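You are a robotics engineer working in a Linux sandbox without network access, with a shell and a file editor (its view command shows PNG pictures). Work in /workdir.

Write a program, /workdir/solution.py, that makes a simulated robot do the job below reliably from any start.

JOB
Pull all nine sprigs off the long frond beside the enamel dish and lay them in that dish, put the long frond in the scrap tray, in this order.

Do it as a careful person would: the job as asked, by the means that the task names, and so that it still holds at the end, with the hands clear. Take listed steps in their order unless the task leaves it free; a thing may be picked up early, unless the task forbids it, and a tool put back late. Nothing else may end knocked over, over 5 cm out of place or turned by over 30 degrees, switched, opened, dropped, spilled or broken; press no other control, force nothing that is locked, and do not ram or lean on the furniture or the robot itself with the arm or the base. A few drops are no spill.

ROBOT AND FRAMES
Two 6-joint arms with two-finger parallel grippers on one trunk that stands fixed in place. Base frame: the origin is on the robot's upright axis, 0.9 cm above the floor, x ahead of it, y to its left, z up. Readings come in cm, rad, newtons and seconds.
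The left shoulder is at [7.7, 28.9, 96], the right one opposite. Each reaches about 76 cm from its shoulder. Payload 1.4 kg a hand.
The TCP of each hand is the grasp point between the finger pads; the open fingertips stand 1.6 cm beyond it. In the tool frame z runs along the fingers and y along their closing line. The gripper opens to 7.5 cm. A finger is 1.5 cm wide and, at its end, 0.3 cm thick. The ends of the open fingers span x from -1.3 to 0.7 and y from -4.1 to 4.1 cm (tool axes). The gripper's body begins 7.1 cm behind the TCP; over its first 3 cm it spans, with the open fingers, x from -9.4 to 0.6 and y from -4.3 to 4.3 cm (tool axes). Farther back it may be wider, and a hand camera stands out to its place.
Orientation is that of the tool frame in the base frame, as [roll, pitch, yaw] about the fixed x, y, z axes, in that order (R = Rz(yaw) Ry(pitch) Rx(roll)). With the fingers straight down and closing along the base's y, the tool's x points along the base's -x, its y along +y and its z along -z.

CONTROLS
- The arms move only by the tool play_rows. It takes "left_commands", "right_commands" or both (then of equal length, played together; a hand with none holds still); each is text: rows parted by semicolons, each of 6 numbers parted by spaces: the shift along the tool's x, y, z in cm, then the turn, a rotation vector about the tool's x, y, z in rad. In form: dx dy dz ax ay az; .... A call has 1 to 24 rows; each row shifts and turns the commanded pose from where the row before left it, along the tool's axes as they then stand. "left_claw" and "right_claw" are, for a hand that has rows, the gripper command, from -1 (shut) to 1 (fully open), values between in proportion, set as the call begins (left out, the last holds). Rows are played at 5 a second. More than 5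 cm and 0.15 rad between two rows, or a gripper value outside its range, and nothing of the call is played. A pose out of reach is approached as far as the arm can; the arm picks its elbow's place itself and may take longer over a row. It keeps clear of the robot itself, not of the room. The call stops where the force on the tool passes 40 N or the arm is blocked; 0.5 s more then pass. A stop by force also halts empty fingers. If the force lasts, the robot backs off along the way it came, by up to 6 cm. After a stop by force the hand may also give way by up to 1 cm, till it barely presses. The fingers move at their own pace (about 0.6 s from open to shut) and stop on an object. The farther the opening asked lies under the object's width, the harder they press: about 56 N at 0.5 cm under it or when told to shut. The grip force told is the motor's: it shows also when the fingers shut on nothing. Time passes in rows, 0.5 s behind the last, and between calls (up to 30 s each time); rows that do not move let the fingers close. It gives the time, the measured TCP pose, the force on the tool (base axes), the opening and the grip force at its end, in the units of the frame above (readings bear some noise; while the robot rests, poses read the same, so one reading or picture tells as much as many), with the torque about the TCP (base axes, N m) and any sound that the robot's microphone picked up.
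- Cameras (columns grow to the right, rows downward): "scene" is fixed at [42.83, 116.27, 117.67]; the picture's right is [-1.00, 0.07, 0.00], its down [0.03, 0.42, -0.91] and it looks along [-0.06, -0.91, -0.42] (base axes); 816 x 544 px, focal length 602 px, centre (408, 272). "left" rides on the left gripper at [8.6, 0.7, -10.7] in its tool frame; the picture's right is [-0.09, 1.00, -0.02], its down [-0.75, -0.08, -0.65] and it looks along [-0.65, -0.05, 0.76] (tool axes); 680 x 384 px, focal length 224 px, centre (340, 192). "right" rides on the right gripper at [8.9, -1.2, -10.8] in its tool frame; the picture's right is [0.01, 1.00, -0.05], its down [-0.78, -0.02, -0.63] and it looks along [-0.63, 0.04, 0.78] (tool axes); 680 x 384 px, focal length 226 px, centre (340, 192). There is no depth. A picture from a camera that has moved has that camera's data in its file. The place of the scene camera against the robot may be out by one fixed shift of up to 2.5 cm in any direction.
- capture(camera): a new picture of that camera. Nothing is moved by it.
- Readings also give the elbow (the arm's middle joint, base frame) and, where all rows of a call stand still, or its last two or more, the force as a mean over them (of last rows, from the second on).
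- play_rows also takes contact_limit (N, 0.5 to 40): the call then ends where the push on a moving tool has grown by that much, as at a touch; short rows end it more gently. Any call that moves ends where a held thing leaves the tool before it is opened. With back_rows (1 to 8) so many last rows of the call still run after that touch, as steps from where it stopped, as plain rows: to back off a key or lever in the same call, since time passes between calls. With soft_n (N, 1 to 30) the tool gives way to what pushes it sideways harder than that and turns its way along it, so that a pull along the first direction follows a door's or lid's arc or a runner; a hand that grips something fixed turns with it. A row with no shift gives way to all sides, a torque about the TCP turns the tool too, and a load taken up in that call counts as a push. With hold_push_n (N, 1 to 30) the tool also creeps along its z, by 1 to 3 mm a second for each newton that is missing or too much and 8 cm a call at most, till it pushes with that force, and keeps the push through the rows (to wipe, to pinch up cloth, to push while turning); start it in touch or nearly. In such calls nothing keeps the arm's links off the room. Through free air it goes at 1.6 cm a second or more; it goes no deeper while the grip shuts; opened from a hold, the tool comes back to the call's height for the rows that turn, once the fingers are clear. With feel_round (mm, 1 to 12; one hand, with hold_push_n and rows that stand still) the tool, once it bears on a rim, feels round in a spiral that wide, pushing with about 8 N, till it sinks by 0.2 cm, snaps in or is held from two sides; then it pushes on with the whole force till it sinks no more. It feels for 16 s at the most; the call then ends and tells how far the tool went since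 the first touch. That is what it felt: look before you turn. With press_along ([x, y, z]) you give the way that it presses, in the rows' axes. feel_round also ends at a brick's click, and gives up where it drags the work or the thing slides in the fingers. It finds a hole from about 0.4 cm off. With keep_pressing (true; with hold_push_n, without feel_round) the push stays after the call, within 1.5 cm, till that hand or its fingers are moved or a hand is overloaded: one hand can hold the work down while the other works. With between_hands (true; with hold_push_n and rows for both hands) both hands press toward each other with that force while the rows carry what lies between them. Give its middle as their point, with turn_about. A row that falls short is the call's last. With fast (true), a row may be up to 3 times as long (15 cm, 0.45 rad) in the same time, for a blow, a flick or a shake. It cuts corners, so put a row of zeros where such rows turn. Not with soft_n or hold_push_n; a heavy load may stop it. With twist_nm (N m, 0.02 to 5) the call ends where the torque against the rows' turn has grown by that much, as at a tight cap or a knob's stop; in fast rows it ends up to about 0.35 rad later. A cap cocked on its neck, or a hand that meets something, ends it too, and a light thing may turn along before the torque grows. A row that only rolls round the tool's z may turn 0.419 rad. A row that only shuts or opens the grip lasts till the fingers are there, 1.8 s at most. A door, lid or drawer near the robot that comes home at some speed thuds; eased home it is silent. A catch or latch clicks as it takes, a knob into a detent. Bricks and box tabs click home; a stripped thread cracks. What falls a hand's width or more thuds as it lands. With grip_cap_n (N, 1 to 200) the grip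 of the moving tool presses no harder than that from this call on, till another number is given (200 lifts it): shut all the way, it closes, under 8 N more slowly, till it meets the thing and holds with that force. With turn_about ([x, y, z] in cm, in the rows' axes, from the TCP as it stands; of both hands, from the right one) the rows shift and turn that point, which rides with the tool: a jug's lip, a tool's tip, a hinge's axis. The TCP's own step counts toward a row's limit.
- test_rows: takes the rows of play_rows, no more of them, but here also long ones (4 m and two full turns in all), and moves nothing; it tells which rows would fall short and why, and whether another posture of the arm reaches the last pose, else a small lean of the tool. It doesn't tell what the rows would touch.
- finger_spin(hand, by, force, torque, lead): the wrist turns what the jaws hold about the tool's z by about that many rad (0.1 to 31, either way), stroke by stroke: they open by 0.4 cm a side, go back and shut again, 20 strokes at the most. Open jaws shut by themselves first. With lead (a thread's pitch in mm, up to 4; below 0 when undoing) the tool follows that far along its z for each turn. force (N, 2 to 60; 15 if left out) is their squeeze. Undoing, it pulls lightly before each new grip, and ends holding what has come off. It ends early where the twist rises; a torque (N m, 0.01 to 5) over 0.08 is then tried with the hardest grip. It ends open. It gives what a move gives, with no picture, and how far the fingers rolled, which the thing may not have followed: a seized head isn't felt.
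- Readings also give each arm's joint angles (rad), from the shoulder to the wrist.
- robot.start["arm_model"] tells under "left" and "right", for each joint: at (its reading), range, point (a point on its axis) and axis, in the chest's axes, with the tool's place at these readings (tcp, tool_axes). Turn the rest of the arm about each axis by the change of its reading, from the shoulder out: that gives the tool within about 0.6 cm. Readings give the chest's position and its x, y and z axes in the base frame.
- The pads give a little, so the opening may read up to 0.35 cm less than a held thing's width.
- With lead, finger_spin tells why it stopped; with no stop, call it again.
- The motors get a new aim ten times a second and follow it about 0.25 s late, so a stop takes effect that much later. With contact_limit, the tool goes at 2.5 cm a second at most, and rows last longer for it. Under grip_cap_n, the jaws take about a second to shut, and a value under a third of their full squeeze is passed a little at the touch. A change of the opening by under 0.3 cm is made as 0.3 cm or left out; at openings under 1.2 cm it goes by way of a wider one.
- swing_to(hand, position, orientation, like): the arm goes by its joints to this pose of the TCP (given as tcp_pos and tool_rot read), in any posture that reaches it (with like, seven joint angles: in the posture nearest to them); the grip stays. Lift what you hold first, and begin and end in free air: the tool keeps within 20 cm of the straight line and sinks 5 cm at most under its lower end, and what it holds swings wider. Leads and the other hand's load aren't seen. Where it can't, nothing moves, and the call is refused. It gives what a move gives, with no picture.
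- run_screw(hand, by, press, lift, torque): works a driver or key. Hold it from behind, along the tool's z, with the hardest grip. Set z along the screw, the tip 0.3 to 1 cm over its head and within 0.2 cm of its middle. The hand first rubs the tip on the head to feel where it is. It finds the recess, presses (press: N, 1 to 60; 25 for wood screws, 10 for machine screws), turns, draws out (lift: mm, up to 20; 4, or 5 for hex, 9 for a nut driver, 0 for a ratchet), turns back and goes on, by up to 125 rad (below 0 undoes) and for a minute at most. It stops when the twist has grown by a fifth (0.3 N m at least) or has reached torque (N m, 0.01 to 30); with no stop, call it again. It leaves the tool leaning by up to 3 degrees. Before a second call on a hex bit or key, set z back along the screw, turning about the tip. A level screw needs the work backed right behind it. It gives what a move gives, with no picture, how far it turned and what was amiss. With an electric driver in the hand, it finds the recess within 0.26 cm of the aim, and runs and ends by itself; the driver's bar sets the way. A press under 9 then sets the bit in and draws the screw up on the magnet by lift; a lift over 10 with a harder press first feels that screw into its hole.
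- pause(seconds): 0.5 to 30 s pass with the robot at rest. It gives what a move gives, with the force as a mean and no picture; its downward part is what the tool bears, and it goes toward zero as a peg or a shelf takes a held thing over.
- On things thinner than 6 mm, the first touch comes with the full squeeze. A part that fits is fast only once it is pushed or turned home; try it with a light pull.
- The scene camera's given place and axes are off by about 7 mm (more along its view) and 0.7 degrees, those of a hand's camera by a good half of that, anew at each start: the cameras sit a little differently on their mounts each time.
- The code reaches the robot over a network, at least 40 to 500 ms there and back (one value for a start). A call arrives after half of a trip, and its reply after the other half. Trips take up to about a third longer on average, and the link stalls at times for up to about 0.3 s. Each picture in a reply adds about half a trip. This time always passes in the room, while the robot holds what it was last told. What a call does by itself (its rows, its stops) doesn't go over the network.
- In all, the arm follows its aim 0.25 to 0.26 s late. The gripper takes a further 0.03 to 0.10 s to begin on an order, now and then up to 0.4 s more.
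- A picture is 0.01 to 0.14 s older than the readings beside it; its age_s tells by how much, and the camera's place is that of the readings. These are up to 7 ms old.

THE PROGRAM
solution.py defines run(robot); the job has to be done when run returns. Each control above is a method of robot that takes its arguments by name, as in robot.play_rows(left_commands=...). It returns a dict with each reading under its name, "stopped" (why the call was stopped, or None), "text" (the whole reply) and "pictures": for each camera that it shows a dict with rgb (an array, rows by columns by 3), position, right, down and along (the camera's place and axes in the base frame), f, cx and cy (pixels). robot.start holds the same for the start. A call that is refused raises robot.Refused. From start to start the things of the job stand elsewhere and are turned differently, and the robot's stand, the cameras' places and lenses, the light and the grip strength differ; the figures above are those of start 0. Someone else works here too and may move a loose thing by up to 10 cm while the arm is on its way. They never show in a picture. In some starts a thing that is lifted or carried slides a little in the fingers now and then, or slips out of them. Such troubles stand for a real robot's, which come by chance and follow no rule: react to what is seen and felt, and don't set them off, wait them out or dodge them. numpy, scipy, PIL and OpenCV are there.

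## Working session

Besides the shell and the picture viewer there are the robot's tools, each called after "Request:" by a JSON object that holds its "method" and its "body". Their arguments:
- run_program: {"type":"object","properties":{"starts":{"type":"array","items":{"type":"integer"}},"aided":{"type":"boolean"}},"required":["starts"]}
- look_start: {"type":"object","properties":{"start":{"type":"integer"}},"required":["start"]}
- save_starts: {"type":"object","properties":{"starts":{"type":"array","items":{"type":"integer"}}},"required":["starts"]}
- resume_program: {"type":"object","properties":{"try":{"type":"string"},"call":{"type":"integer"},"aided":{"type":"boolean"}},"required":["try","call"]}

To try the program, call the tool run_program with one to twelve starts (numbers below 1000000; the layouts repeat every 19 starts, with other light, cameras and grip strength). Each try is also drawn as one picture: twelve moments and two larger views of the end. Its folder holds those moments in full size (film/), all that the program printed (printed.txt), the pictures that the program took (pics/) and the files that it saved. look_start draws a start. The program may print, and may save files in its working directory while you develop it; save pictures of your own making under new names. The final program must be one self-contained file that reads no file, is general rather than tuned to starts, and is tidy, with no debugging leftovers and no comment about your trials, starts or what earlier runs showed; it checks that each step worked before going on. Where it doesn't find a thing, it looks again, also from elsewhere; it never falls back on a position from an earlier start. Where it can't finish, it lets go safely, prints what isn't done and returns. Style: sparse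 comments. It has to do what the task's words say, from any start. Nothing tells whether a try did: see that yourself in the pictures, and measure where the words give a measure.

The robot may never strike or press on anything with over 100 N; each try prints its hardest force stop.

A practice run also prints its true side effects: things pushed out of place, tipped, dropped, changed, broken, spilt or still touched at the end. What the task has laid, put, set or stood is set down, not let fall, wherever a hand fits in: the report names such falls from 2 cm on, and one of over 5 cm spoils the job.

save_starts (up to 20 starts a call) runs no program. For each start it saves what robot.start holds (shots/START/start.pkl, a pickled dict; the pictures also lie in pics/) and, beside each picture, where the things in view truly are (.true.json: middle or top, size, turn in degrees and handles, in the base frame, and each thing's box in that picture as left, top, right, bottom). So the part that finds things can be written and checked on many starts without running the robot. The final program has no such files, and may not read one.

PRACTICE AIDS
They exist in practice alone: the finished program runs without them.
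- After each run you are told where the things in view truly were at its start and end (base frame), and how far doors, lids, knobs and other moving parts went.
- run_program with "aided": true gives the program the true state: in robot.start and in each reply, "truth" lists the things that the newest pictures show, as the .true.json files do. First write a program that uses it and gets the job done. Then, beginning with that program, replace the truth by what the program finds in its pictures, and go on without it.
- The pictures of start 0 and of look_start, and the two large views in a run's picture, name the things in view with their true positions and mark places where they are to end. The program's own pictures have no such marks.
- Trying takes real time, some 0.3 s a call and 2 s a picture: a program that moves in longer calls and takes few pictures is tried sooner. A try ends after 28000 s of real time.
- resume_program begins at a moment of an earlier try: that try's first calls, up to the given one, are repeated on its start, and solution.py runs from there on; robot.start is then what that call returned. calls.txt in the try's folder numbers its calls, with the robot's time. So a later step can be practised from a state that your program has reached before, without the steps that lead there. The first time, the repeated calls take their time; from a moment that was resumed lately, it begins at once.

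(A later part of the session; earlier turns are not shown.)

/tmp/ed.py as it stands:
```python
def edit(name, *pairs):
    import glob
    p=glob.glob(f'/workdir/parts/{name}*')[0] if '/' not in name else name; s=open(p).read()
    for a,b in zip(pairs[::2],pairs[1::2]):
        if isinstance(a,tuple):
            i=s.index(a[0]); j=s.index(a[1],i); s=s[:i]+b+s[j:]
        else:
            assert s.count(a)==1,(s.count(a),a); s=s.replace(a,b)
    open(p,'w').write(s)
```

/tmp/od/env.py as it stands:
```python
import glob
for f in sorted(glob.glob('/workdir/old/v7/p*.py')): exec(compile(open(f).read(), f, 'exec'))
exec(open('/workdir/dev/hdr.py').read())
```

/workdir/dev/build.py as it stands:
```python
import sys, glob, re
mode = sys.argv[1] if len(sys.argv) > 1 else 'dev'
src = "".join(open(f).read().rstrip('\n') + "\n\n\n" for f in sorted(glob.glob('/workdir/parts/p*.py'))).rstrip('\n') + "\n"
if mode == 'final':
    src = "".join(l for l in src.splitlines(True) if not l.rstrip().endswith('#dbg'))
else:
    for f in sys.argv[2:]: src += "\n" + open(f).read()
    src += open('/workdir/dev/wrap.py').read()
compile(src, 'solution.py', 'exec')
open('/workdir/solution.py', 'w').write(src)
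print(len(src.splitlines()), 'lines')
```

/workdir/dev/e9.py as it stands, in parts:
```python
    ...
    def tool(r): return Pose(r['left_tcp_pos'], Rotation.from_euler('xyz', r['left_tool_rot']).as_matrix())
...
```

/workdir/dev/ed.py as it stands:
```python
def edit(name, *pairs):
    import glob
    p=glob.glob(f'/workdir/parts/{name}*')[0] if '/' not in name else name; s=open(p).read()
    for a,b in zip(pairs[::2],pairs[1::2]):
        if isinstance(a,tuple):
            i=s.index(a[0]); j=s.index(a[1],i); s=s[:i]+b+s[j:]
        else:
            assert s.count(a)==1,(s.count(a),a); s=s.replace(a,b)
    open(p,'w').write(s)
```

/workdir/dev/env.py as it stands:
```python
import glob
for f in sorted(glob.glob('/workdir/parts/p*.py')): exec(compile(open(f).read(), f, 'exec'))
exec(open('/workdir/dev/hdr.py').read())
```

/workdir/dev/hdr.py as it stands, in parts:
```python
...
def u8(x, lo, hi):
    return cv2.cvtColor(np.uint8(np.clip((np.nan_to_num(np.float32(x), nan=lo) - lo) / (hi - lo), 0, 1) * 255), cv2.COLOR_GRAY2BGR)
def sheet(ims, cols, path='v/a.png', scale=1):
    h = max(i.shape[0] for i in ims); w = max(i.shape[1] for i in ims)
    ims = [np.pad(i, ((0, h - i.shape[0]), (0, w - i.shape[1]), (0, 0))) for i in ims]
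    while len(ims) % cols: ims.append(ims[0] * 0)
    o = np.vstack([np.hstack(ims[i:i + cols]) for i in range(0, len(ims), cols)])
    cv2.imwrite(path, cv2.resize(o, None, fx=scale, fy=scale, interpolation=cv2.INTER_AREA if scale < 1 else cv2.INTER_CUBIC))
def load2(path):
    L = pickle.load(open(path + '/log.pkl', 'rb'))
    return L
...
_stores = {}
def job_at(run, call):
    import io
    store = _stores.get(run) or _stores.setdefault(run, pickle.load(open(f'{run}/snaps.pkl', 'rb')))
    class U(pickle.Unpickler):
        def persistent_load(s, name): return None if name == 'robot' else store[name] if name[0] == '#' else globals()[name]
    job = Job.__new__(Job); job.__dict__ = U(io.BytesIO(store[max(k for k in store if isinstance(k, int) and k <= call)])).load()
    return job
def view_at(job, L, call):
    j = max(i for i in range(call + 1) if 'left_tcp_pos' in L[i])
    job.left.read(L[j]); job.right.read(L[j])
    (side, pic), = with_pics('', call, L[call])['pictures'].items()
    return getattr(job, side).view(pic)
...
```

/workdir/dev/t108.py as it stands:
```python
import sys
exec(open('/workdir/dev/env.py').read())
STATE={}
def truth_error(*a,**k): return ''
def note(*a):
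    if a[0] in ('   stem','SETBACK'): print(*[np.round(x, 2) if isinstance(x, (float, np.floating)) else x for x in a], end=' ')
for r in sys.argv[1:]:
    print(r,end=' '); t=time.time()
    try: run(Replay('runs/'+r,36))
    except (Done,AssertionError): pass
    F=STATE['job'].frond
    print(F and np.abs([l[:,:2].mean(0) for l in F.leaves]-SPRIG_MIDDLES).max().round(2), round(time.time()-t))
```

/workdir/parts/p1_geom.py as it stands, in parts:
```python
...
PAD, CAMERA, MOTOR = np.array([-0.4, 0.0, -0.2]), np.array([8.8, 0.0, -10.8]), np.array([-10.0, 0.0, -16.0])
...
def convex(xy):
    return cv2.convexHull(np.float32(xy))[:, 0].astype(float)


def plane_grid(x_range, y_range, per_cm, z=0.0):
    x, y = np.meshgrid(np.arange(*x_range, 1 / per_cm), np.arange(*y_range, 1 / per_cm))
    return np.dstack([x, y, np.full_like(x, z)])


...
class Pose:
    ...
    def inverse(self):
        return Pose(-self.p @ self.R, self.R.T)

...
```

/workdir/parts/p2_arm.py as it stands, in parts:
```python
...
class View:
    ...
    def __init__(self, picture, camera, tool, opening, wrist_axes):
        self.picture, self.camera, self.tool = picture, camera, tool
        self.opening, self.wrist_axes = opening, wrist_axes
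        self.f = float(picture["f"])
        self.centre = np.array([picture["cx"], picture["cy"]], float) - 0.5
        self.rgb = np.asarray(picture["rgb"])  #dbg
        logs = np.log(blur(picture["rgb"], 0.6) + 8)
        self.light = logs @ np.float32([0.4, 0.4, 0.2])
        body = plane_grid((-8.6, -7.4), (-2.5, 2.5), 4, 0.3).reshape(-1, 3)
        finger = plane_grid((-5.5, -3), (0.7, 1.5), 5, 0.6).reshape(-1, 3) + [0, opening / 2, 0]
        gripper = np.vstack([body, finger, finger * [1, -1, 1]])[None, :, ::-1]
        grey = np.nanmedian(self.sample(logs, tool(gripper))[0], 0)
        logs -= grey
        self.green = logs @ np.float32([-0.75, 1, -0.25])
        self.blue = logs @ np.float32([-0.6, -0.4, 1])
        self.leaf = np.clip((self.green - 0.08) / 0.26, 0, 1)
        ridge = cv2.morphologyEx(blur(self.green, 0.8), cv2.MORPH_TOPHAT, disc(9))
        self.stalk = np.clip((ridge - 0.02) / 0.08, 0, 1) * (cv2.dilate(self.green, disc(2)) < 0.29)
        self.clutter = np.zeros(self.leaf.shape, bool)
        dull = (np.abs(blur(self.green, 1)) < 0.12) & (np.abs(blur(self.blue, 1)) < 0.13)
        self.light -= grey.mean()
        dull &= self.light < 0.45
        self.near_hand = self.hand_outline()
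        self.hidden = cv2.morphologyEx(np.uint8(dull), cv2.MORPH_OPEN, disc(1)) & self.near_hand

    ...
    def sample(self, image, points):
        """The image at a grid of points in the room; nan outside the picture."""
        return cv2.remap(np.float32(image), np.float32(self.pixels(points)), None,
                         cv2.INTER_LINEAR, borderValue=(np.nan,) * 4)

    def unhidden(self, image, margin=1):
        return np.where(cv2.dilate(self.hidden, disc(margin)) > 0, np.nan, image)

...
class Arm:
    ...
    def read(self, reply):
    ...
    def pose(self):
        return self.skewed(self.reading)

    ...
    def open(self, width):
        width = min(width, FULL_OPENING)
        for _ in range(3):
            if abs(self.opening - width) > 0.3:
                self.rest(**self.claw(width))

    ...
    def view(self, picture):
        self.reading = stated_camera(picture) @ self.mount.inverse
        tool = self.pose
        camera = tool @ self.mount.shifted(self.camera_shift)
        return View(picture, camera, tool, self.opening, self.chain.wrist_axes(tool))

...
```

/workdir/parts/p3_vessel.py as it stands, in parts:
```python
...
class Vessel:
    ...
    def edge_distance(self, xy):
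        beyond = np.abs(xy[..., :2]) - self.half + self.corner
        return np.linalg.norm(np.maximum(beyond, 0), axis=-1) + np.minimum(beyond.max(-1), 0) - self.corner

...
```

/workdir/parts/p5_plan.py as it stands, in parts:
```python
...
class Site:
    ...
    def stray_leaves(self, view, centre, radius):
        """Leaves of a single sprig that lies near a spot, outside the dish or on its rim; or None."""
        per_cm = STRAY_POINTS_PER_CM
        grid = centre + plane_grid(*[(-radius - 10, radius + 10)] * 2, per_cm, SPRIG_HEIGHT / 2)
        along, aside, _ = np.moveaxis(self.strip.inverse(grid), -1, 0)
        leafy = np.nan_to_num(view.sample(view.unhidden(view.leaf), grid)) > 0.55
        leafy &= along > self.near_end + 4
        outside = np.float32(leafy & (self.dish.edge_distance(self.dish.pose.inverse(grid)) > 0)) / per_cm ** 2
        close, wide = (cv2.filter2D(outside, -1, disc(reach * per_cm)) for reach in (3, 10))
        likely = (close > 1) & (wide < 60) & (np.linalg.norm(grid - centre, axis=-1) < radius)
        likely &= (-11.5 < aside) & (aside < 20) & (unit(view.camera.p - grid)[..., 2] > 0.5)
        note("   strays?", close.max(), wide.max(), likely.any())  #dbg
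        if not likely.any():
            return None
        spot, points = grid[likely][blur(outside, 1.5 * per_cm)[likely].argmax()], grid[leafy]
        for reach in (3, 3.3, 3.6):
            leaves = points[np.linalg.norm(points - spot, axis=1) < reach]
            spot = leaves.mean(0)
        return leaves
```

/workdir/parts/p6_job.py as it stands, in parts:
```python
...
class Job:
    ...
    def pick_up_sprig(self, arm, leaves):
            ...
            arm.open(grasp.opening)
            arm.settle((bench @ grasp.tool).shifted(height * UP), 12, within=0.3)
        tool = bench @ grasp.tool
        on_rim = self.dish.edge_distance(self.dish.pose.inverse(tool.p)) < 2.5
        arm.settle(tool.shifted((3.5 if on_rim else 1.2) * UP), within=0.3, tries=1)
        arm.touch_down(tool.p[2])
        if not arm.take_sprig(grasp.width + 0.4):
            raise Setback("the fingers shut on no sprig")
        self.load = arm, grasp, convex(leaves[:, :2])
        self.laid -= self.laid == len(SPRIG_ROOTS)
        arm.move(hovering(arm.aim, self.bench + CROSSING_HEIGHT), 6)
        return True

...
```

```bash
cd /workdir && cat > dev/t111.py <<'E'
exec(open('/workdir/dev/env.py').read())
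run='runs/085_start180'; L=load2(run); ims=[]
for call in (15,72,103):
    job=job_at(run,call+643); v=view_at(job,L,call)
    ims+= [v.rgb[...,::-1], u8(v.unhidden(v.leaf),0,1)]
    print(call, job.dish.pose.p, job.laid, v.opening, np.median(v.green), np.median(v.blue))
sheet(ims,2,scale=.8)
E
python3 dev/t111.py
```

```text
15 [41.99 16.94 74.37] 8 2.54 0.003981173 -0.117069215
72 [41.69 17.59 74.46] 9 7.5 0.0012606382 -0.11263561
103 [41.95 16.94 74.34] 9 3.04 0.008107722 -0.13137057
```

View /workdir/v/a.png

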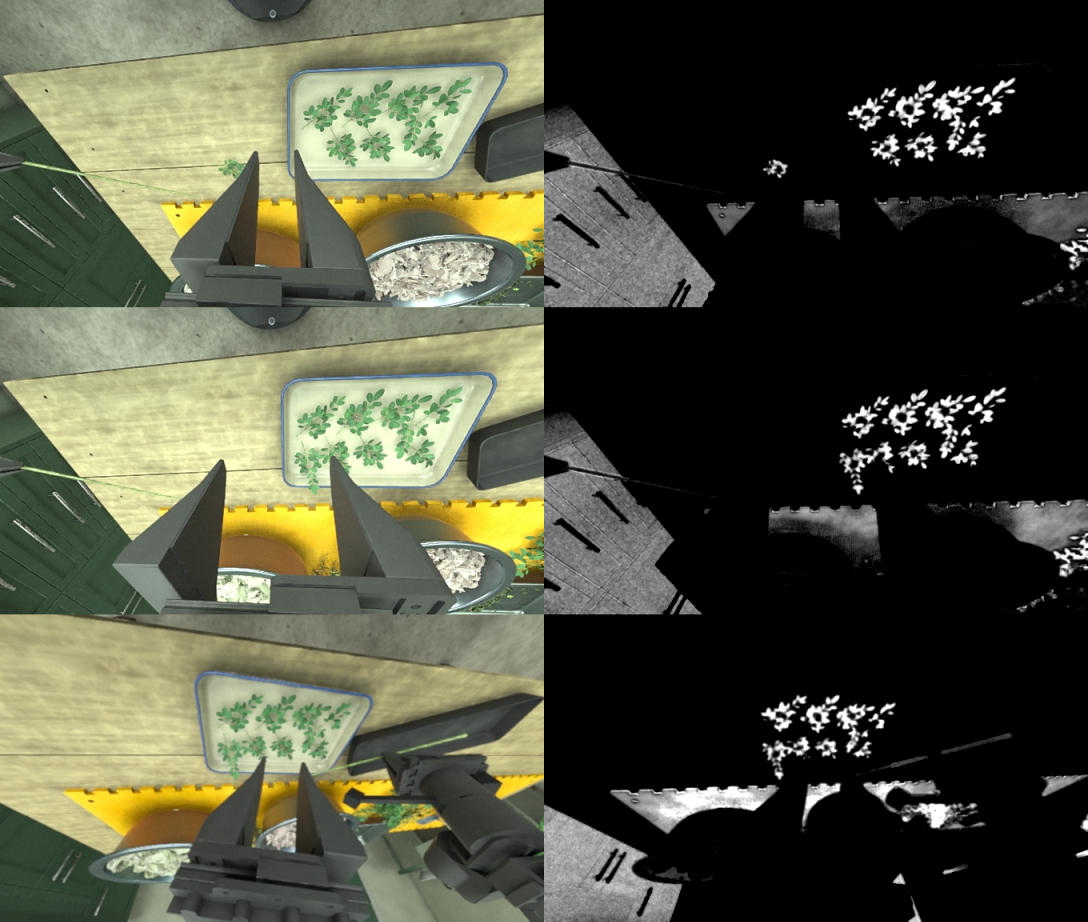

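```bash
cd /workdir && cat > dev/t112.py <<'E'
exec(open('/workdir/dev/env.py').read())
for run in sorted(glob.glob('runs/07[9]_*')+glob.glob('runs/080_*')):
    try: notes=open(run+'/notes.txt').read().splitlines()
    except OSError: continue
    calls=[int(l[1:].split()[0]) for l in notes if '] plan ' in l]
    if len(calls)<6: continue
    L=load2(run); out=[]
    call=calls[5]; job=job_at(run,call); v=view_at(job,L,call)
    def st(grid):
        l,b=v.sample(v.unhidden(v.leaf),grid),v.sample(v.blue,grid)
        m=l>0.3
        return '%.2f'%(m.sum()/np.isfinite(l).sum()), np.percentile(b[m],[1,50,95]) if m.sum()>10 else ''
    print(run[-3:],'dish',*st(job.dish.pose(plane_grid((-12,12),(-8,8),5,1))),'mat',*st(job.site.strip(plane_grid((-30,20),(-18,-13),5,0.5))),end=' ')
    c=[int(l[1:].split()[0]) for l in notes if 'line_up 0.0' in l][3]; job=job_at(run,c); v=view_at(job,L,c)
    print('near',*st(v.tool(PAD)+plane_grid((-3,3),(-3,3),10,0)))
    _stores.clear()
E
python3 dev/t112.py
```

```text
168 dish 0.17 [-0.21 -0.13 -0.09] mat 0.00  near 0.38 [-0.29 -0.09 -0.04]
169 dish 0.17 [-0.31 -0.23 -0.18] mat 0.00  near 0.43 [-0.37 -0.22 -0.13]
170 dish 0.16 [-0.23 -0.15 -0.11] mat 0.00  near 0.40 [-0.34 -0.13 -0.07]
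171 dish 0.16 [-0.41 -0.28 -0.21] mat 0.00  near 0.37 [-0.42 -0.25 -0.15]
172 dish 0.15 [-0.25 -0.18 -0.14] mat 0.00  near 0.36 [-0.39 -0.17 -0.11]
173 dish 0.15 [-0.29 -0.21 -0.16] mat 0.00  near 0.37 [-0.36 -0.23 -0.16]
174 dish 0.15 [-0.25 -0.19 -0.15] mat 0.00  near 0.39 [-0.37 -0.2  -0.13]
175 dish 0.13 [-0.42 -0.32 -0.23] mat 0.00  near 0.34 [-0.39 -0.06  0.06]
183 dish 0.19 [-0.35 -0.26 -0.2 ] mat 0.00  near 0.30 [-0.45 -0.29 -0.21]
185 dish 0.17 [-0.32 -0.24 -0.19] mat 0.00  near 0.27 [-0.36 -0.22 -0.16]
186 dish 0.18 [-0.31 -0.23 -0.17] mat 0.00  near 0.40 [-0.41 -0.24 -0.16]
176 dish 0.15 [-0.29 -0.22 -0.16] mat 0.00  near 0.38 [-0.39 -0.25 -0.17]
177 dish 0.12 [-0.19 -0.14 -0.12] mat 0.00  near 0.31 [-0.3  -0.14 -0.09]
178 dish 0.19 [-0.28 -0.18 -0.13] mat 0.00  near 0.46 [-0.43 -0.16 -0.09]
179 dish 0.17 [-0.33 -0.24 -0.18] mat 0.00  near 0.39 [-0.37 -0.24 -0.15]
180 dish 0.16 [-0.22 -0.15 -0.11] mat 0.07 [-2.14 -1.62 -1.15] near 0.37 [-0.33 -0.12 -0.05]
181 dish 0.16 [-0.26 -0.19 -0.14] mat 0.01 [-1.93 -1.7  -1.56] near 0.27 [-0.32 -0.16 -0.06]
184 dish 0.15 [-0.2  -0.13 -0.09] mat 0.00  near 0.41 [-0.34 -0.12 -0.07]
201 dish 0.09 [-0.24 -0.18 -0.14] mat 0.00  near 0.00 
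202 dish 0.16 [-0.35 -0.25 -0.2 ] mat 0.00  near 0.28 [-0.23 -0.04  0.07]
205 dish 0.02 [-0.31 -0.23 -0.17] mat 0.41 [-2.18 -1.78 -1.58] Traceback (most recent call last):
  File "/workdir/dev/t112.py", line 14, in <module>
    c=[int(l[1:].split()[0]) for l in notes if 'line_up 0.0' in l][3]; job=job_at(run,c); v=view_at(job,L,c)
      ~~~~~~~~~~~~~~~~~~~~~~~~~~~~~~~~~~~~~~~~~~~~~~~~~~~~~~~~~~~~^^^
IndexError: list index out of range
```

```bash
cd /workdir && python3 - <<'E'
exec(open('/workdir/dev/ed.py').read())
edit('p2','''        self.green = logs @ np.float32([-0.75, 1, -0.25])
        self.blue = logs @ np.float32([-0.6, -0.4, 1])
''','''        self.blue = logs @ np.float32([-0.6, -0.4, 1])
        deep_yellow = np.maximum(-0.75 - self.blue, 0)
        self.green = logs @ np.float32([-0.75, 1, -0.25]) - 0.4 * deep_yellow
''')
edit('p5','''            spot = leaves.mean(0)
        return leaves
''','''            spot = leaves.mean(0)
        return leaves if self.dish.edge_distance(self.dish.pose.inverse(spot)) > -1.5 else None
''')
edit('p6','self.load = arm, grasp, convex(leaves[:, :2])','self.load = arm, grasp, convex((1.25 * leaves - leaves.mean(0) / 4)[:, :2])')
E
cat > dev/t111.py <<'E'
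exec(open('/workdir/dev/env.py').read())
run='runs/085_start180'; L=load2(run); ims=[]
for call in (15,72,103):
    job=job_at(run,call+643); v=view_at(job,L,call)
    ed=job.dish.edge_distance
    def spy(p):
        if p.shape==(3,): print('edge',ed(p))
        return ed(p)
    job.dish.edge_distance=spy
    l=job.site.stray_leaves(v,job.dish.pose([-11,0,0]),21); print(call, l is not None)
E
python3 dev/t111.py; python3 dev/t108.py 080_start205; grep -n "green" parts/p3*.py; cat dev/m.sh
```

```text
   strays? 5.76 5.76 True
edge 11.169463381697014
15 True
   strays? 3.44 3.44 True
edge 1.831404719154849
72 True
   strays? 3.28 3.28 True
edge 1.8725488991660364
103 True
080_start205    stem [0.3  2.85 0.3 ] 0.18 0.22 0.94 35
180:        signs = (0.85 - view.light) / 0.4, (view.blue + 0.17) / 0.1, (0.2 - view.green) / 0.1
cd /workdir
(python3 dev/mock.py $1 0 1 2 3 4 5 6 7 8 9 > /tmp/m1 2>&1 &  python3 dev/mock.py $1 10 11 12 13 14 15 16 17 18 > /tmp/m2 2>&1; wait); cat /tmp/m1 /tmp/m2 | sed 's/pluck.frond-left:1.1[0-9]*//; s/learn_frond.bowl right:[-0-9.]*//' | cut -c1-230 | head -${H:-45}
```

```bash
cd /workdir && python3 - <<'E'
exec(open('/workdir/dev/ed.py').read())
edit('p5','''        return leaves if self.dish.edge_distance(self.dish.pose.inverse(spot)) > -1.5 else None
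''','''        return leaves
''','''        outside = np.float32(leafy & (self.dish.edge_distance(self.dish.pose.inverse(grid)) > 0)) / per_cm ** 2
''','''        low, camera = self.dish.pose.inverse(grid), self.dish.pose.inverse(view.camera.p)
        over_rim = low + (camera - low) * self.dish.height / camera[2]
        outside = np.float32(leafy & (np.minimum(*map(self.dish.edge_distance, (low, over_rim))) > 0)) / per_cm ** 2
''')
E
python3 dev/t111.py; cat > dev/t113.py <<'E'
exec(open('/workdir/dev/env.py').read())
for run in ['runs/069_start149','runs/079_start185','runs/080_start201']:
    notes=open(run+'/notes.txt').read().splitlines()
    calls=sorted({int(l[1:].split()[0]) for l in notes if 'strays?' in l and 'True' in l})
    L=load2(run)
    for call in calls[:14]:
        job=job_at(run,call); v=view_at(job,L,call)
        print(run[-3:],call,[l.split('strays?')[1] for l in notes if l.startswith(f'[{call} ') and 'True' in l and 'strays' in l],end=' ')
        job.site.stray_leaves(v,job.dish.pose([-11,0,0]),21)
E
python3 dev/t113.py
```

```text
   strays? 5.76 5.76 True
15 True
   strays? 1.4 1.4 True
72 True
   strays? 0.4 0.4 False
103 False
149 617 [' 8.96 10.92 True']    strays? 9.0 10.92 True
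149 619 [' 11.4 14.04 True']    strays? 11.24 13.84 True
149 623 [' 11.28 13.96 True']    strays? 11.12 13.88 True
149 625 [' 11.12 13.76 True']    strays? 11.32 13.92 True
149 705 [' 10.32 12.44 True']    strays? 10.28 12.4 True
149 707 [' 11.92 14.48 True']    strays? 12.2 15.04 True
149 711 [' 10.6 12.04 True']    strays? 10.96 12.44 True
149 714 [' 10.24 11.32 True']    strays? 10.36 11.44 True
149 812 [' 10.88 13.04 True']    strays? 10.92 13.0 True
149 814 [' 12.28 15.0 True']    strays? 11.84 14.76 True
149 852 [' 7.32 8.32 True']    strays? 5.4 5.4 True
149 854 [' 10.12 12.72 True']    strays? 6.36 7.24 True
149 857 [' 10.28 13.24 True']    strays? 7.56 8.68 True
149 860 [' 8.92 11.92 True']    strays? 7.04 8.28 True
185 714 [' 5.96 7.32 True']    strays? 5.84 7.16 True
185 716 [' 10.64 13.2 True']    strays? 10.88 13.48 True
185 749 [' 6.88 8.64 True']    strays? 5.28 6.12 True
185 751 [' 12.16 14.64 True']    strays? 8.0 10.12 True
185 755 [' 14.36 17.92 True']    strays? 9.32 12.08 True
185 757 [' 14.64 18.4 True']    strays? 9.28 12.12 True
201 674 [' 9.44 10.6 True']    strays? 9.36 10.68 True
201 676 [' 12.2 14.56 True']    strays? 12.32 14.52 True
201 679 [' 12.36 14.88 True']    strays? 12.4 14.84 True
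201 682 [' 12.64 15.28 True']    strays? 12.56 15.16 True
201 689 [' 9.28 10.52 True']    strays? 9.36 10.6 True
201 691 [' 12.2 14.4 True']    strays? 12.16 14.44 True
201 695 [' 12.32 14.92 True']    strays? 12.48 15.04 True
201 698 [' 12.84 15.76 True']    strays? 12.68 15.52 True
```

```bash
cd /workdir && python3 dev/build.py final && mkdir -p old/v15 && cp parts/*.py old/v15/ && head -28 solution.py && grep -n -E "note\(|dbg|truth|STATE|open\(['\"/]|pickle|print\(" solution.py; awk 'length>120' solution.py; grep -n "#" solution.py | cut -c1-140; python3 - <<'E'
import ast,re,collections
src=open('/workdir/solution.py').read(); t=ast.parse(src)
words=collections.Counter(re.findall(r'\w+',src))
names=set()
for n in ast.walk(t):
    if isinstance(n,(ast.FunctionDef,ast.ClassDef)): names.add(n.name)
    if isinstance(n,ast.Name) and isinstance(n.ctx,ast.Store): names.add(n.id)
    if isinstance(n,ast.Attribute) and isinstance(n.ctx,ast.Store): names.add(n.attr)
    if isinstance(n,ast.alias): names.add((n.asname or n.name))
print('unused',[n for n in names if words[n]<2])
E
time bash dev/m.sh none
```

```text
1918 lines
"""Pull the sprigs off the frond, lay them in the enamel dish, put the stem in the scrap tray.

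The right hand learns the frond's shape from several pictures and holds it by its butt just
over the dish. The left hand lines up on one sprig after another by its own camera, pulls it
off and lays it down; then it takes the bare stem over. Lengths are in cm, angles in rad.
"""
import contextlib
import itertools

import cv2
import numpy as np
from scipy import ndimage
from scipy.optimize import least_squares
from scipy.spatial.transform import Rotation

UP = np.array([0.0, 0.0, 1.0])
FINGERS_DOWN = np.diag([-1.0, 1.0, -1.0])
FULL_OPENING = 7.5
# Places in the tool frame.
FINGERTIP, FINGER_POINT = np.array([0.0, 0.0, 1.6]), np.array([0.7, 0.0, 1.6])
PAD, CAMERA, MOTOR = np.array([-0.4, 0.0, -0.2]), np.array([8.8, 0.0, -10.8]), np.array([-10.0, 0.0, -16.0])


class Setback(Exception):
    """A step did not work out."""


# ---------------------------------------------------------------- geometry
1749:            print("Not done: a sprig outside the dish couldn't be picked up.")
1916:        print(f"Not done: {sprigs}the frond isn't in the scrap tray ({trouble}).")
19:# Places in the tool frame.
28:# ---------------------------------------------------------------- geometry
237:# ---------------------------------------------------------------- robot
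515:# ---------------------------------------------------------------- camera calibration, dish and tray
730:# ---------------------------------------------------------------- the frond's shape and pose
734:# Frond frame: from under the butt, x along the stem. Roughly where each sprig joins and has its middle.
1039:    # Far leaves look faint in a blurred picture.
1044:# ---------------------------------------------------------------- planning
1046:# Heights over the bench: of a held frond, and of fingertips that cross the dish's rim or stay inside it.
1268:        # From a hand that leans aside, the stem slides down the lower finger.
1309:# ---------------------------------------------------------------- the job
1312:# How far the frond may be from its expected pose: along, across, up; roll, pitch, yaw.
1316:# Which of these a picture of the bare stem can tell.
1357:    # ---- finding things
1490:    # ---- handling the frond
1495:        # A lying frond may have been pushed along, so that one pair of sprigs passes for the next.
1599:            # Coming from the same side to the look and to the grasp takes up the joints' play alike.
1628:    # ---- sprigs
1809:    # ---- the stem
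1855:    # ---- the order of work
unused ['run', '__matmul__', '__call__']
0 in dish 9 stem -2.4 regrips 1 718s 572 calls 72 pics cpu 46 pluck/hands:1.65 pluck/front:-14.23
1 in dish 9 stem -2.4 regrips 1 726s 575 calls 72 pics cpu 41  take_butt_back/bowl left:-0.82 pluck/bowl frond:-0.55 pluck/hands:1.5
2 in dish 9 stem -2.4 regrips 1 733s 583 calls 72 pics cpu 43  pluck/hands:1.65
3 in dish 9 stem -2.4 regrips 1 726s 576 calls 72 pics cpu 44 pick_up_frond/frond-rim:1.19 pluck/hands:1.62 take_stem_over/bowl frond:-0.58
4 in dish 9 stem -2.4 regrips 1 735s 582 calls 72 pics cpu 52 pluck/hands:0.67 pluck/front:-13.56 pluck/frond-left:0.93
5 in dish 9 stem -2.4 regrips 1 712s 573 calls 72 pics cpu 44 lay/rim left:0.22 pluck/bowl frond:-0.51 pluck/frond-left:0.93 pluck/hands:1.78
6 in dish 9 stem -2.4 regrips 1 718s 573 calls 72 pics cpu 44  take_butt_back/front:-11.08 pluck/front:-11.08 pluck/hands:1.94
7 in dish 9 stem -2.4 regrips 1 707s 569 calls 72 pics cpu 44 pluck/frond-left:0.93 pluck/hands:1.94
8 in dish 9 stem -2.4 regrips 1 703s 566 calls 72 pics cpu 40 pluck/hands:1.94
9 in dish 9 stem -2.4 regrips 1 712s 571 calls 72 pics cpu 39  pick_up_frond/frond-rim:1.13 pluck/bowl frond:-1.76 pluck/hands:1.94
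10 in dish 9 stem -2.4 regrips 1 726s 578 calls 72 pics cpu 46 take_butt_back/bowl left:-0.89 pluck/hands:1.62
11 in dish 9 stem -2.4 regrips 1 725s 584 calls 72 pics cpu 72 pluck/hands:1.46 lay/frond-left:0.92 take_butt_back/front:-12.1 pluck/front:-12.1
12 in dish 9 stem -2.4 regrips 1 717s 574 calls 72 pics cpu 43 pluck/hands:1.65
13 in dish 9 stem -2.4 regrips 1 710s 572 calls 72 pics cpu 46  pick_up_frond/bowl frond:-0.66 pluck/hands:1.78 lay/rim left:0.24
14 in dish 9 stem -2.4 regrips 1 712s 572 calls 72 pics cpu 46 pick_up_frond/bowl frond:-0.74 pluck/bowl frond:-1.4 pluck/hands:1.95
15 in dish 9 stem -2.4 regrips 1 725s 576 calls 72 pics cpu 39 pluck/front:-11.13 pluck/hands:1.5
16 in dish 9 stem -2.4 regrips 1 708s 572 calls 72 pics cpu 49 pluck/hands:1.94
17 in dish 9 stem -2.4 regrips 1 730s 581 calls 72 pics cpu 39 pluck/hands:1.94
18 in dish 9 stem -2.4 regrips 1 707s 568 calls 72 pics cpu 45 pick_up_frond/front:-13.02 pluck/front:-13.56 take_butt_back/front:-11.66 pluck/frond-left:0.93 pluck/hands:1.94
real	7m18.889s
user	14m11.294s
sys	0m1.531s
```

Request:
{"method": "run_program", "body": {"starts": [187,188,189,190,191,192,193,194,195,196]}}

```text
start 187: the program ran to its end; ended at 873 s after 693 calls; force stops 0; side effects: none; picture: runs/086_start187/film.png
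truly, at the start (base frame, cm): enamel dish middle [42.7, 22.9, 75.5], turned 84.0 degrees; leafy sprig middle [49.9, -26.5, 74.9], turned 91.0 degrees; leafy sprig middle [41.0, -27.1, 74.9], turned 91.0 degrees; leafy sprig middle [49.3, -18.9, 74.9], turned 91.0 degrees; leafy sprig middle [41.1, -19.4, 74.9], turned 91.0 degrees; leafy sprig middle [48.8, -11.2, 74.9], turned 91.0 degrees; leafy sprig middle [41.7, -11.1, 74.9], turned 91.0 degrees; leafy sprig middle [48.6, -4.6, 74.9], turned 91.0 degrees; leafy sprig middle [42.1, -4.1, 74.9], turned 91.0 degrees; leafy sprig middle [44.8, 1.0, 74.9], turned 91.0 degrees; long frond middle [45.4, -19.2, 74.3], turned 91.0 degrees; scrap tray top [36.5, 60.5, 74.4], turned 109.0 degrees; steel bowl middle [71.4, 34.5, 80.6], turned 96.0 degrees
truly, at the end (base frame, cm): enamel dish middle [43.2, 23.0, 75.5], turned 85.0 degrees; leafy sprig middle [39.5, 13.5, 76.2], turned -99.0 degrees; leafy sprig middle [46.8, 16.3, 75.3], turned 3.0 degrees; leafy sprig middle [38.6, 19.6, 75.3], turned 0.0 degrees; leafy sprig middle [44.2, 21.9, 75.4], turned 17.0 degrees; leafy sprig middle [39.0, 26.0, 75.3], turned 154.0 degrees; leafy sprig middle [49.2, 25.4, 75.3], turned 35.0 degrees; leafy sprig middle [43.6, 28.6, 75.5], turned 178.0 degrees; leafy sprig middle [46.3, 32.8, 75.3], turned 131.0 degrees; leafy sprig middle [39.4, 33.4, 75.3], turned 136.0 degrees; long frond middle [37.2, 60.8, 74.7], turned -70.0 degrees; scrap tray top [36.2, 60.6, 74.4], turned 109.0 degrees; scrap tray middle [36.2, 60.6, 75.8], turned 109.0 degrees; moringa sprig middle [56.6, 71.0, 75.3], turned 96.0 degrees; moringa sprig middle [57.3, 73.1, 76.4], turned 96.0 degrees; moringa sprig middle [61.6, 69.1, 76.8], turned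 96.0 degrees

start 188: the program ran to its end; ended at 906 s after 706 calls; force stops 0; side effects: none; picture: runs/086_start188/film.png
truly, at the start (base frame, cm): enamel dish middle [39.5, 12.3, 77.0], turned 93.0 degrees; leafy sprig middle [49.7, -38.5, 76.4], turned 108.0 degrees; leafy sprig middle [41.3, -41.7, 76.4], turned 108.0 degrees; leafy sprig middle [46.8, -31.5, 76.4], turned 108.0 degrees; leafy sprig middle [39.1, -34.3, 76.4], turned 108.0 degrees; leafy sprig middle [44.1, -24.2, 76.4], turned 108.0 degrees; leafy sprig middle [37.3, -26.2, 76.4], turned 108.0 degrees; leafy sprig middle [41.9, -17.9, 76.4], turned 108.0 degrees; leafy sprig middle [35.6, -19.4, 76.4], turned 108.0 degrees; leafy sprig middle [36.6, -13.7, 76.4], turned 108.0 degrees; long frond middle [43.2, -32.9, 75.8], turned 108.0 degrees; scrap tray top [40.2, 48.2, 75.9], turned 101.0 degrees
truly, at the end (base frame, cm): enamel dish middle [39.5, 12.3, 77.0], turned 93.0 degrees; leafy sprig middle [41.6, 2.2, 77.9], turned -99.0 degrees; leafy sprig middle [45.0, 6.1, 76.8], turned 6.0 degrees; leafy sprig middle [35.7, 4.7, 76.8], turned 179.0 degrees; leafy sprig middle [40.1, 9.5, 76.8], turned 123.0 degrees; leafy sprig middle [35.2, 14.0, 76.8], turned -167.0 degrees; leafy sprig middle [44.3, 15.1, 76.8], turned 14.0 degrees; leafy sprig middle [38.4, 19.0, 76.9], turned -109.0 degrees; leafy sprig middle [43.6, 22.2, 76.8], turned 4.0 degrees; leafy sprig middle [34.3, 22.0, 76.8], turned 145.0 degrees; long frond middle [40.2, 48.7, 76.2], turned -77.0 degrees; scrap tray top [39.8, 48.2, 75.9], turned 101.0 degrees; scrap tray middle [39.8, 48.2, 77.2], turned 101.0 degrees; moringa sprig middle [56.2, 57.8, 76.8], turned 92.0 degrees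; moringa sprig middle [57.1, 59.9, 77.9], turned 92.0 degrees; moringa sprig middle [61.1, 55.6, 78.3], turned 92.0 degrees

start 189: the program ran to its end; ended at 905 s after 774 calls; force stops 0; side effects: none; picture: runs/086_start189/film.png
truly, at the start (base frame, cm): enamel dish middle [51.9, 10.5, 76.0], turned 87.0 degrees; leafy sprig middle [56.7, -36.0, 75.4], turned 119.0 degrees; leafy sprig middle [49.1, -40.7, 75.4], turned 119.0 degrees; leafy sprig middle [52.7, -29.6, 75.4], turned 119.0 degrees; leafy sprig middle [45.6, -33.8, 75.4], turned 119.0 degrees; leafy sprig middle [48.7, -23.0, 75.4], turned 119.0 degrees; leafy sprig middle [42.4, -26.1, 75.4], turned 119.0 degrees; leafy sprig middle [45.5, -17.2, 75.4], turned 119.0 degrees; leafy sprig middle [39.5, -19.8, 75.4], turned 119.0 degrees; leafy sprig middle [39.5, -14.0, 75.4], turned 119.0 degrees; long frond middle [49.4, -31.7, 74.8], turned 119.0 degrees; scrap tray top [50.0, 46.2, 74.9], turned 88.0 degrees
truly, at the end (base frame, cm): enamel dish middle [51.9, 10.5, 76.0], turned 87.0 degrees; leafy sprig middle [59.5, 18.9, 76.9], turned -78.0 degrees; leafy sprig middle [54.0, 2.6, 75.8], turned 87.0 degrees; leafy sprig middle [55.2, 9.1, 75.8], turned 86.0 degrees; leafy sprig middle [47.1, 9.0, 75.8], turned 64.0 degrees; leafy sprig middle [55.2, 14.7, 75.8], turned 87.0 degrees; leafy sprig middle [48.8, 15.5, 75.8], turned 87.0 degrees; leafy sprig middle [45.3, 0.7, 75.8], turned 107.0 degrees; leafy sprig middle [54.4, 21.8, 75.8], turned 154.0 degrees; leafy sprig middle [48.6, 20.8, 75.8], turned 140.0 degrees; long frond middle [50.0, 46.4, 75.2], turned -91.0 degrees; scrap tray top [49.8, 46.3, 74.9], turned 88.0 degrees; scrap tray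 middle [49.8, 46.3, 76.3], turned 88.0 degrees; moringa sprig middle [74.9, 53.0, 75.9], turned 84.0 degrees; moringa sprig middle [76.1, 55.0, 77.0], turned 84.0 degrees; moringa sprig middle [79.5, 50.1, 77.3], turned 84.0 degrees

start 190: the program ran to its end; ended at 887 s after 721 calls; force stops 0; side effects: none; picture: runs/086_start190/film.png
truly, at the start (base frame, cm): enamel dish middle [49.6, 9.3, 75.6], turned 96.0 degrees; leafy sprig middle [61.7, -37.3, 75.0], turned 92.0 degrees; leafy sprig middle [52.8, -38.0, 75.0], turned 92.0 degrees; leafy sprig middle [61.0, -29.8, 75.0], turned 92.0 degrees; leafy sprig middle [52.7, -30.3, 75.0], turned 92.0 degrees; leafy sprig middle [60.4, -22.0, 75.0], turned 92.0 degrees; leafy sprig middle [53.3, -22.0, 75.0], turned 92.0 degrees; leafy sprig middle [60.1, -15.4, 75.0], turned 92.0 degrees; leafy sprig middle [53.6, -15.0, 75.0], turned 92.0 degrees; leafy sprig middle [56.2, -9.9, 75.0], turned 92.0 degrees; long frond middle [57.1, -30.1, 74.4], turned 92.0 degrees; scrap tray top [49.4, 56.3, 74.5], turned 103.0 degrees
truly, at the end (base frame, cm): enamel dish middle [49.5, 9.2, 75.6], turned 96.0 degrees; leafy sprig middle [48.0, -1.0, 75.4], turned -114.0 degrees; leafy sprig middle [53.6, 2.3, 75.7], turned 92.0 degrees; leafy sprig middle [45.1, 5.0, 75.4], turned -175.0 degrees; leafy sprig middle [53.7, 8.0, 75.4], turned -4.0 degrees; leafy sprig middle [47.7, 10.3, 75.4], turned -134.0 degrees; leafy sprig middle [53.9, 14.8, 75.4], turned 17.0 degrees; leafy sprig middle [44.2, 14.5, 75.4], turned -155.0 degrees; leafy sprig middle [51.1, 19.4, 75.4], turned -3.0 degrees; leafy sprig middle [44.0, 19.2, 75.4], turned 148.0 degrees; long frond middle [49.1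, 56.5, 74.8], turned -75.0 degrees; scrap tray top [49.1, 56.3, 74.5], turned 102.0 degrees; scrap tray middle [49.1, 56.3, 75.9], turned 102.0 degrees; moringa sprig middle [65.4, 60.5, 75.5], turned 96.0 degrees; moringa sprig middle [66.1, 62.7, 76.6], turned 96.0 degrees; moringa sprig middle [68.2, 65.5, 77.2], turned 96.0 degrees

start 191: the program ran to its end; ended at 807 s after 662 calls; force stops 0; side effects: none; picture: runs/086_start191/film.png
truly, at the start (base frame, cm): enamel dish middle [40.4, 6.1, 77.5], turned 92.0 degrees; leafy sprig middle [43.1, -41.1, 76.9], turned 76.0 degrees; leafy sprig middle [34.3, -39.5, 76.9], turned 76.0 degrees; leafy sprig middle [44.4, -33.7, 76.9], turned 76.0 degrees; leafy sprig middle [36.3, -32.0, 76.9], turned 76.0 degrees; leafy sprig middle [45.9, -26.1, 76.9], turned 76.0 degrees; leafy sprig middle [39.1, -24.2, 76.9], turned 76.0 degrees; leafy sprig middle [47.3, -19.6, 76.9], turned 76.0 degrees; leafy sprig middle [41.2, -17.5, 76.9], turned 76.0 degrees; leafy sprig middle [45.1, -13.2, 76.9], turned 76.0 degrees; long frond middle [40.5, -33.0, 76.3], turned 76.0 degrees; scrap tray top [36.3, 45.1, 76.4], turned 86.0 degrees
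truly, at the end (base frame, cm): enamel dish middle [40.3, 6.0, 77.5], turned 92.0 degrees; leafy sprig middle [41.9, -4.4, 77.5], turned -99.0 degrees; leafy sprig middle [36.2, -1.1, 77.3], turned 63.0 degrees; leafy sprig middle [45.1, 1.9, 77.3], turned 172.0 degrees; leafy sprig middle [39.0, 5.2, 77.3], turned -8.0 degrees; leafy sprig middle [44.7, 8.3, 77.3], turned 173.0 degrees; leafy sprig middle [35.9, 10.4, 77.3], turned 85.0 degrees; leafy sprig middle [40.7, 13.6, 77.5], turned 172.0 degrees; leafy sprig middle [44.9, 16.7, 77.3], turned 9.0 degrees; leafy sprig middle [35.4, 15.7, 77.3], turned 143.0 degrees; long frond middle [35.8, 45.8, 76.7], turned -94.0 degrees; scrap tray top [36.0, 45.2, 76.4], turned 86.0 degrees; scrap tray middle [36.0, 45.2, 77.7], turned 86.0 degrees; moringa sprig middle [56.1, 54.3, 77.3], turned 91.0 degrees; moringa sprig middle [57.0, 56.4, 78.4], turned 91.0 degrees; moringa sprig middle [61.0, 52.0, 78.8], turned 91.0 degrees

start 192: the program ran to its end; ended at 779 s after 636 calls; force stops 0; side effects: none; picture: runs/086_start192/film.png
truly, at the start (base frame, cm): enamel dish middle [38.2, 12.9, 77.4], turned 91.0 degrees; leafy sprig middle [49.4, -37.1, 76.8], turned 98.0 degrees; leafy sprig middle [40.6, -38.8, 76.8], turned 98.0 degrees; leafy sprig middle [47.9, -29.7, 76.8], turned 98.0 degrees; leafy sprig middle [39.7, -31.2, 76.8], turned 98.0 degrees; leafy sprig middle [46.4, -22.1, 76.8], turned 98.0 degrees; leafy sprig middle [39.4, -22.8, 76.8], turned 98.0 degrees; leafy sprig middle [45.4, -15.5, 76.8], turned 98.0 degrees; leafy sprig middle [38.9, -15.9, 76.8], turned 98.0 degrees; leafy sprig middle [41.0, -10.5, 76.8], turned 98.0 degrees; long frond middle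 [44.0, -30.5, 76.2], turned 98.0 degrees; scrap tray top [38.7, 52.2, 76.3], turned 102.0 degrees; steel bowl middle [66.6, 22.9, 82.4], turned 92.0 degrees
truly, at the end (base frame, cm): enamel dish middle [38.0, 12.5, 77.4], turned 90.0 degrees; leafy sprig middle [44.7, 13.1, 78.1], turned -55.0 degrees; leafy sprig middle [34.0, 3.9, 77.2], turned 59.0 degrees; leafy sprig middle [43.1, 5.8, 77.2], turned -129.0 degrees; leafy sprig middle [37.5, 9.7, 77.2], turned 119.0 degrees; leafy sprig middle [41.3, 15.9, 77.2], turned -118.0 degrees; leafy sprig middle [33.1, 16.1, 77.2], turned 71.0 degrees; leafy sprig middle [38.1, 20.2, 77.2], turned 151.0 degrees; leafy sprig middle [43.1, 22.0, 77.2], turned 17.0 degrees; leafy sprig middle [33.5, 22.3, 77.2], turned 141.0 degrees; long frond middle [39.2, 51.8, 76.6], turned -78.0 degrees; scrap tray top [38.5, 52.3, 76.3], turned 102.0 degrees; scrap tray middle [38.5, 52.3, 77.6], turned 102.0 degrees; moringa sprig middle [54.0, 60.2, 77.2], turned 92.0 degrees; moringa sprig middle [54.9, 62.3, 78.3], turned 92.0 degrees; moringa sprig middle [59.0, 58.0, 78.7], turned 92.0 degrees

start 193: the program ran to its end; ended at 838 s after 693 calls; force stops 0; side effects: none; picture: runs/086_start193/film.png
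truly, at the start (base frame, cm): enamel dish middle [43.6, 11.1, 75.7], turned 102.0 degrees; leafy sprig middle [48.5, -36.5, 75.1], turned 92.0 degrees; leafy sprig middle [39.6, -37.2, 75.1], turned 92.0 degrees; leafy sprig middle [47.8, -28.9, 75.1], turned 92.0 degrees; leafy sprig middle [39.5, -29.5, 75.1], turned 92.0 degrees; leafy sprig middle [47.1, -21.2, 75.1], turned 92.0 degrees; leafy sprig middle [40.0, -21.2, 75.1], turned 92.0 degrees; leafy sprig middle [46.8, -14.6, 75.1], turned 92.0 degrees; leafy sprig middle [40.3, -14.2, 75.1], turned 92.0 degrees; leafy sprig middle [42.9, -9.1, 75.1], turned 92.0 degrees; long frond middle [43.8, -29.3, 74.5], turned 92.0 degrees; scrap tray top [38.0, 49.5, 74.6], turned 81.0 degrees
truly, at the end (base frame, cm): enamel dish middle [43.6, 11.1, 75.7], turned 102.0 degrees; leafy sprig middle [49.6, 1.9, 75.5], turned -97.0 degrees; leafy sprig middle [41.8, 1.6, 75.5], turned -30.0 degrees; leafy sprig middle [47.3, 7.5, 75.5], turned 90.0 degrees; leafy sprig middle [40.9, 7.2, 75.5], turned -20.0 degrees; leafy sprig middle [46.4, 13.5, 75.5], turned 102.0 degrees; leafy sprig middle [38.5, 13.0, 75.5], turned 89.0 degrees; leafy sprig middle [42.2, 18.0, 75.8], turned 152.0 degrees; leafy sprig middle [45.9, 21.2, 75.5], turned 11.0 degrees; leafy sprig middle [37.3, 19.6, 75.5], turned 153.0 degrees; long frond middle [39.4, 49.7, 74.9], turned -99.0 degrees; scrap tray top [38.1, 49.9, 74.6], turned 80.0 degrees; scrap tray middle [38.1, 49.9, 75.9], turned 80.0 degrees; moringa sprig middle [58.0, 59.7, 75.5], turned 94.0 degrees; moringa sprig middle [58.8, 61.9, 76.6], turned 94.0 degrees; moringa sprig middle [63.0, 57.7, 77.0], turned 94.0 degrees

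start 194: the program ran to its end; ended at 978 s after 778 calls; force stops 0; side effects: none; picture: runs/086_start194/film.png
truly, at the start (base frame, cm): enamel dish middle [53.0, 3.0, 76.0], turned 82.0 degrees; leafy sprig middle [62.0, -44.7, 75.4], turned 97.0 degrees; leafy sprig middle [53.2, -46.1, 75.4], turned 97.0 degrees; leafy sprig middle [60.7, -37.2, 75.4], turned 97.0 degrees; leafy sprig middle [52.5, -38.4, 75.4], turned 97.0 degrees; leafy sprig middle [59.5, -29.5, 75.4], turned 97.0 degrees; leafy sprig middle [52.4, -30.1, 75.4], turned 97.0 degrees; leafy sprig middle [58.6, -23.0, 75.4], turned 97.0 degrees; leafy sprig middle [52.2, -23.1, 75.4], turned 97.0 degrees; leafy sprig middle [54.4, -17.8, 75.4], turned 97.0 degrees; long frond middle [56.8, -37.8, 74.8], turned 97.0 degrees; scrap tray top [55.5, 42.4, 74.9], turned 92.0 degrees
truly, at the end (base frame, cm): enamel dish middle [53.0, 3.0, 76.0], turned 82.0 degrees; leafy sprig middle [49.0, -4.8, 77.8], turned 95.0 degrees; leafy sprig middle [55.1, -0.7, 75.8], turned 89.0 degrees; leafy sprig middle [49.9, -3.6, 76.1], turned 50.0 degrees; leafy sprig middle [47.3, 1.2, 75.8], turned 53.0 degrees; leafy sprig middle [53.2, 4.6, 76.1], turned -130.0 degrees; leafy sprig middle [59.4, 8.7, 76.1], turned 39.0 degrees; leafy sprig middle [49.2, 8.6, 75.8], turned -163.0 degrees; leafy sprig middle [55.7, 12.4, 75.8], turned 113.0 degrees; leafy sprig middle [49.6, 13.6, 75.8], turned 134.0 degrees; long frond middle [55.3, 43.0, 75.2], turned -89.0 degrees; scrap tray top [55.1, 42.4, 74.9], turned 92.0 degrees; scrap tray middle [55.1, 42.4, 76.3], turned 92.0 degrees; moringa sprig middle [73.2, 51.6, 75.8], turned 88.0 degrees; moringa sprig middle [74.2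, 53.7, 76.9], turned 88.0 degrees; moringa sprig middle [77.9, 49.0, 77.3], turned 88.0 degrees

start 195: the program ran to its end; ended at 1008 s after 710 calls; force stops 0; side effects: none; picture: runs/086_start195/film.png
truly, at the start (base frame, cm): enamel dish middle [49.0, 16.5, 77.3], turned 101.0 degrees; leafy sprig middle [47.9, -35.5, 76.7], turned 69.0 degrees; leafy sprig middle [39.4, -32.7, 76.7], turned 69.0 degrees; leafy sprig middle [50.1, -28.2, 76.7], turned 69.0 degrees; leafy sprig middle [42.3, -25.6, 76.7], turned 69.0 degrees; leafy sprig middle [52.5, -20.9, 76.7], turned 69.0 degrees; leafy sprig middle [46.0, -18.1, 76.7], turned 69.0 degrees; leafy sprig middle [54.8, -14.6, 76.7], turned 69.0 degrees; leafy sprig middle [49.0, -11.8, 76.7], turned 69.0 degrees; leafy sprig middle [53.4, -8.0, 76.7], turned 69.0 degrees; long frond middle [46.4, -27.0, 76.1], turned 69.0 degrees; scrap tray top [51.0, 59.1, 76.2], turned 87.0 degrees
truly, at the end (base frame, cm): enamel dish middle [49.0, 16.4, 77.3], turned 101.0 degrees; leafy sprig middle [52.9, 6.8, 77.3], turned -89.0 degrees; leafy sprig middle [46.1, 8.2, 77.1], turned 69.0 degrees; leafy sprig middle [53.3, 14.3, 77.1], turned 101.0 degrees; leafy sprig middle [45.5, 14.0, 77.1], turned 89.0 degrees; leafy sprig middle [52.0, 20.3, 77.1], turned 91.0 degrees; leafy sprig middle [44.3, 20.2, 77.1], turned 101.0 degrees; leafy sprig middle [47.2, 25.4, 77.3], turned 160.0 degrees; leafy sprig middle [51.8, 26.7, 77.1], turned 0.0 degrees; leafy sprig middle [42.1, 25.3, 77.1], turned 152.0 degrees; long frond middle [51.6, 59.2, 76.5], turned -92.0 degrees; scrap tray top [50.8, 59.2, 76.2], turned 87.0 degrees; scrap tray middle [50.8, 59.2, 77.5], turned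 87.0 degrees; moringa sprig middle [67.6, 62.5, 77.1], turned 89.0 degrees; moringa sprig middle [68.6, 64.5, 78.2], turned 89.0 degrees; moringa sprig middle [71.0, 67.1, 78.9], turned 89.0 degrees

start 196: the program ran to its end; ended at 1000 s after 783 calls; force stops 0; side effects: none; picture: runs/086_start196/film.png
truly, at the start (base frame, cm): enamel dish middle [35.3, 18.7, 75.6], turned 100.0 degrees; leafy sprig middle [52.3, -27.5, 75.0], turned 111.0 degrees; leafy sprig middle [44.1, -31.1, 75.0], turned 111.0 degrees; leafy sprig middle [49.1, -20.6, 75.0], turned 111.0 degrees; leafy sprig middle [41.5, -23.9, 75.0], turned 111.0 degrees; leafy sprig middle [45.9, -13.5, 75.0], turned 111.0 degrees; leafy sprig middle [39.3, -15.8, 75.0], turned 111.0 degrees; leafy sprig middle [43.4, -7.3, 75.0], turned 111.0 degrees; leafy sprig middle [37.2, -9.2, 75.0], turned 111.0 degrees; leafy sprig middle [38.0, -3.4, 75.0], turned 111.0 degrees; long frond middle [45.5, -22.2, 74.4], turned 111.0 degrees; scrap tray top [35.4, 56.9, 74.5], turned 112.0 degrees; steel bowl middle [66.0, 30.5, 80.7], turned 97.0 degrees; scrap tray middle [35.4, 56.9, 75.9], turned 112.0 degrees
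truly, at the end (base frame, cm): enamel dish middle [35.2, 18.6, 75.6], turned 99.0 degrees; leafy sprig middle [34.8, 8.4, 75.4], turned -99.0 degrees; leafy sprig middle [40.8, 13.4, 75.4], turned 9.0 degrees; leafy sprig middle [30.9, 14.1, 75.4], turned 179.0 degrees; leafy sprig middle [38.5, 17.6, 75.6], turned 172.0 degrees; leafy sprig middle [32.4, 18.9, 75.4], turned -134.0 degrees; leafy sprig middle [37.9, 23.9, 75.4], turned 127.0 degrees; leafy sprig middle [30.7, 23.6, 75.4], turned -165.0 degrees; leafy sprig middle [37.5, 30.0, 75.4], turned 12.0 degrees; leafy sprig middle [31.1, 28.1, 75.4], turned 150.0 degrees; long frond middle [36.1, 56.9, 74.8], turned -68.0 degrees; scrap tray top [35.2, 57.0, 74.5], turned 112.0 degrees; scrap tray middle [35.2, 57.0, 75.9], turned 112.0 degrees; moringa sprig middle [50.3, 66.6, 75.5], turned 97.0 degrees; moringa sprig middle [55.4, 64.8, 76.9], turned 97.0 degrees; moringa sprig middle [53.1, 71.6, 77.2], turned 97.0 degrees
```

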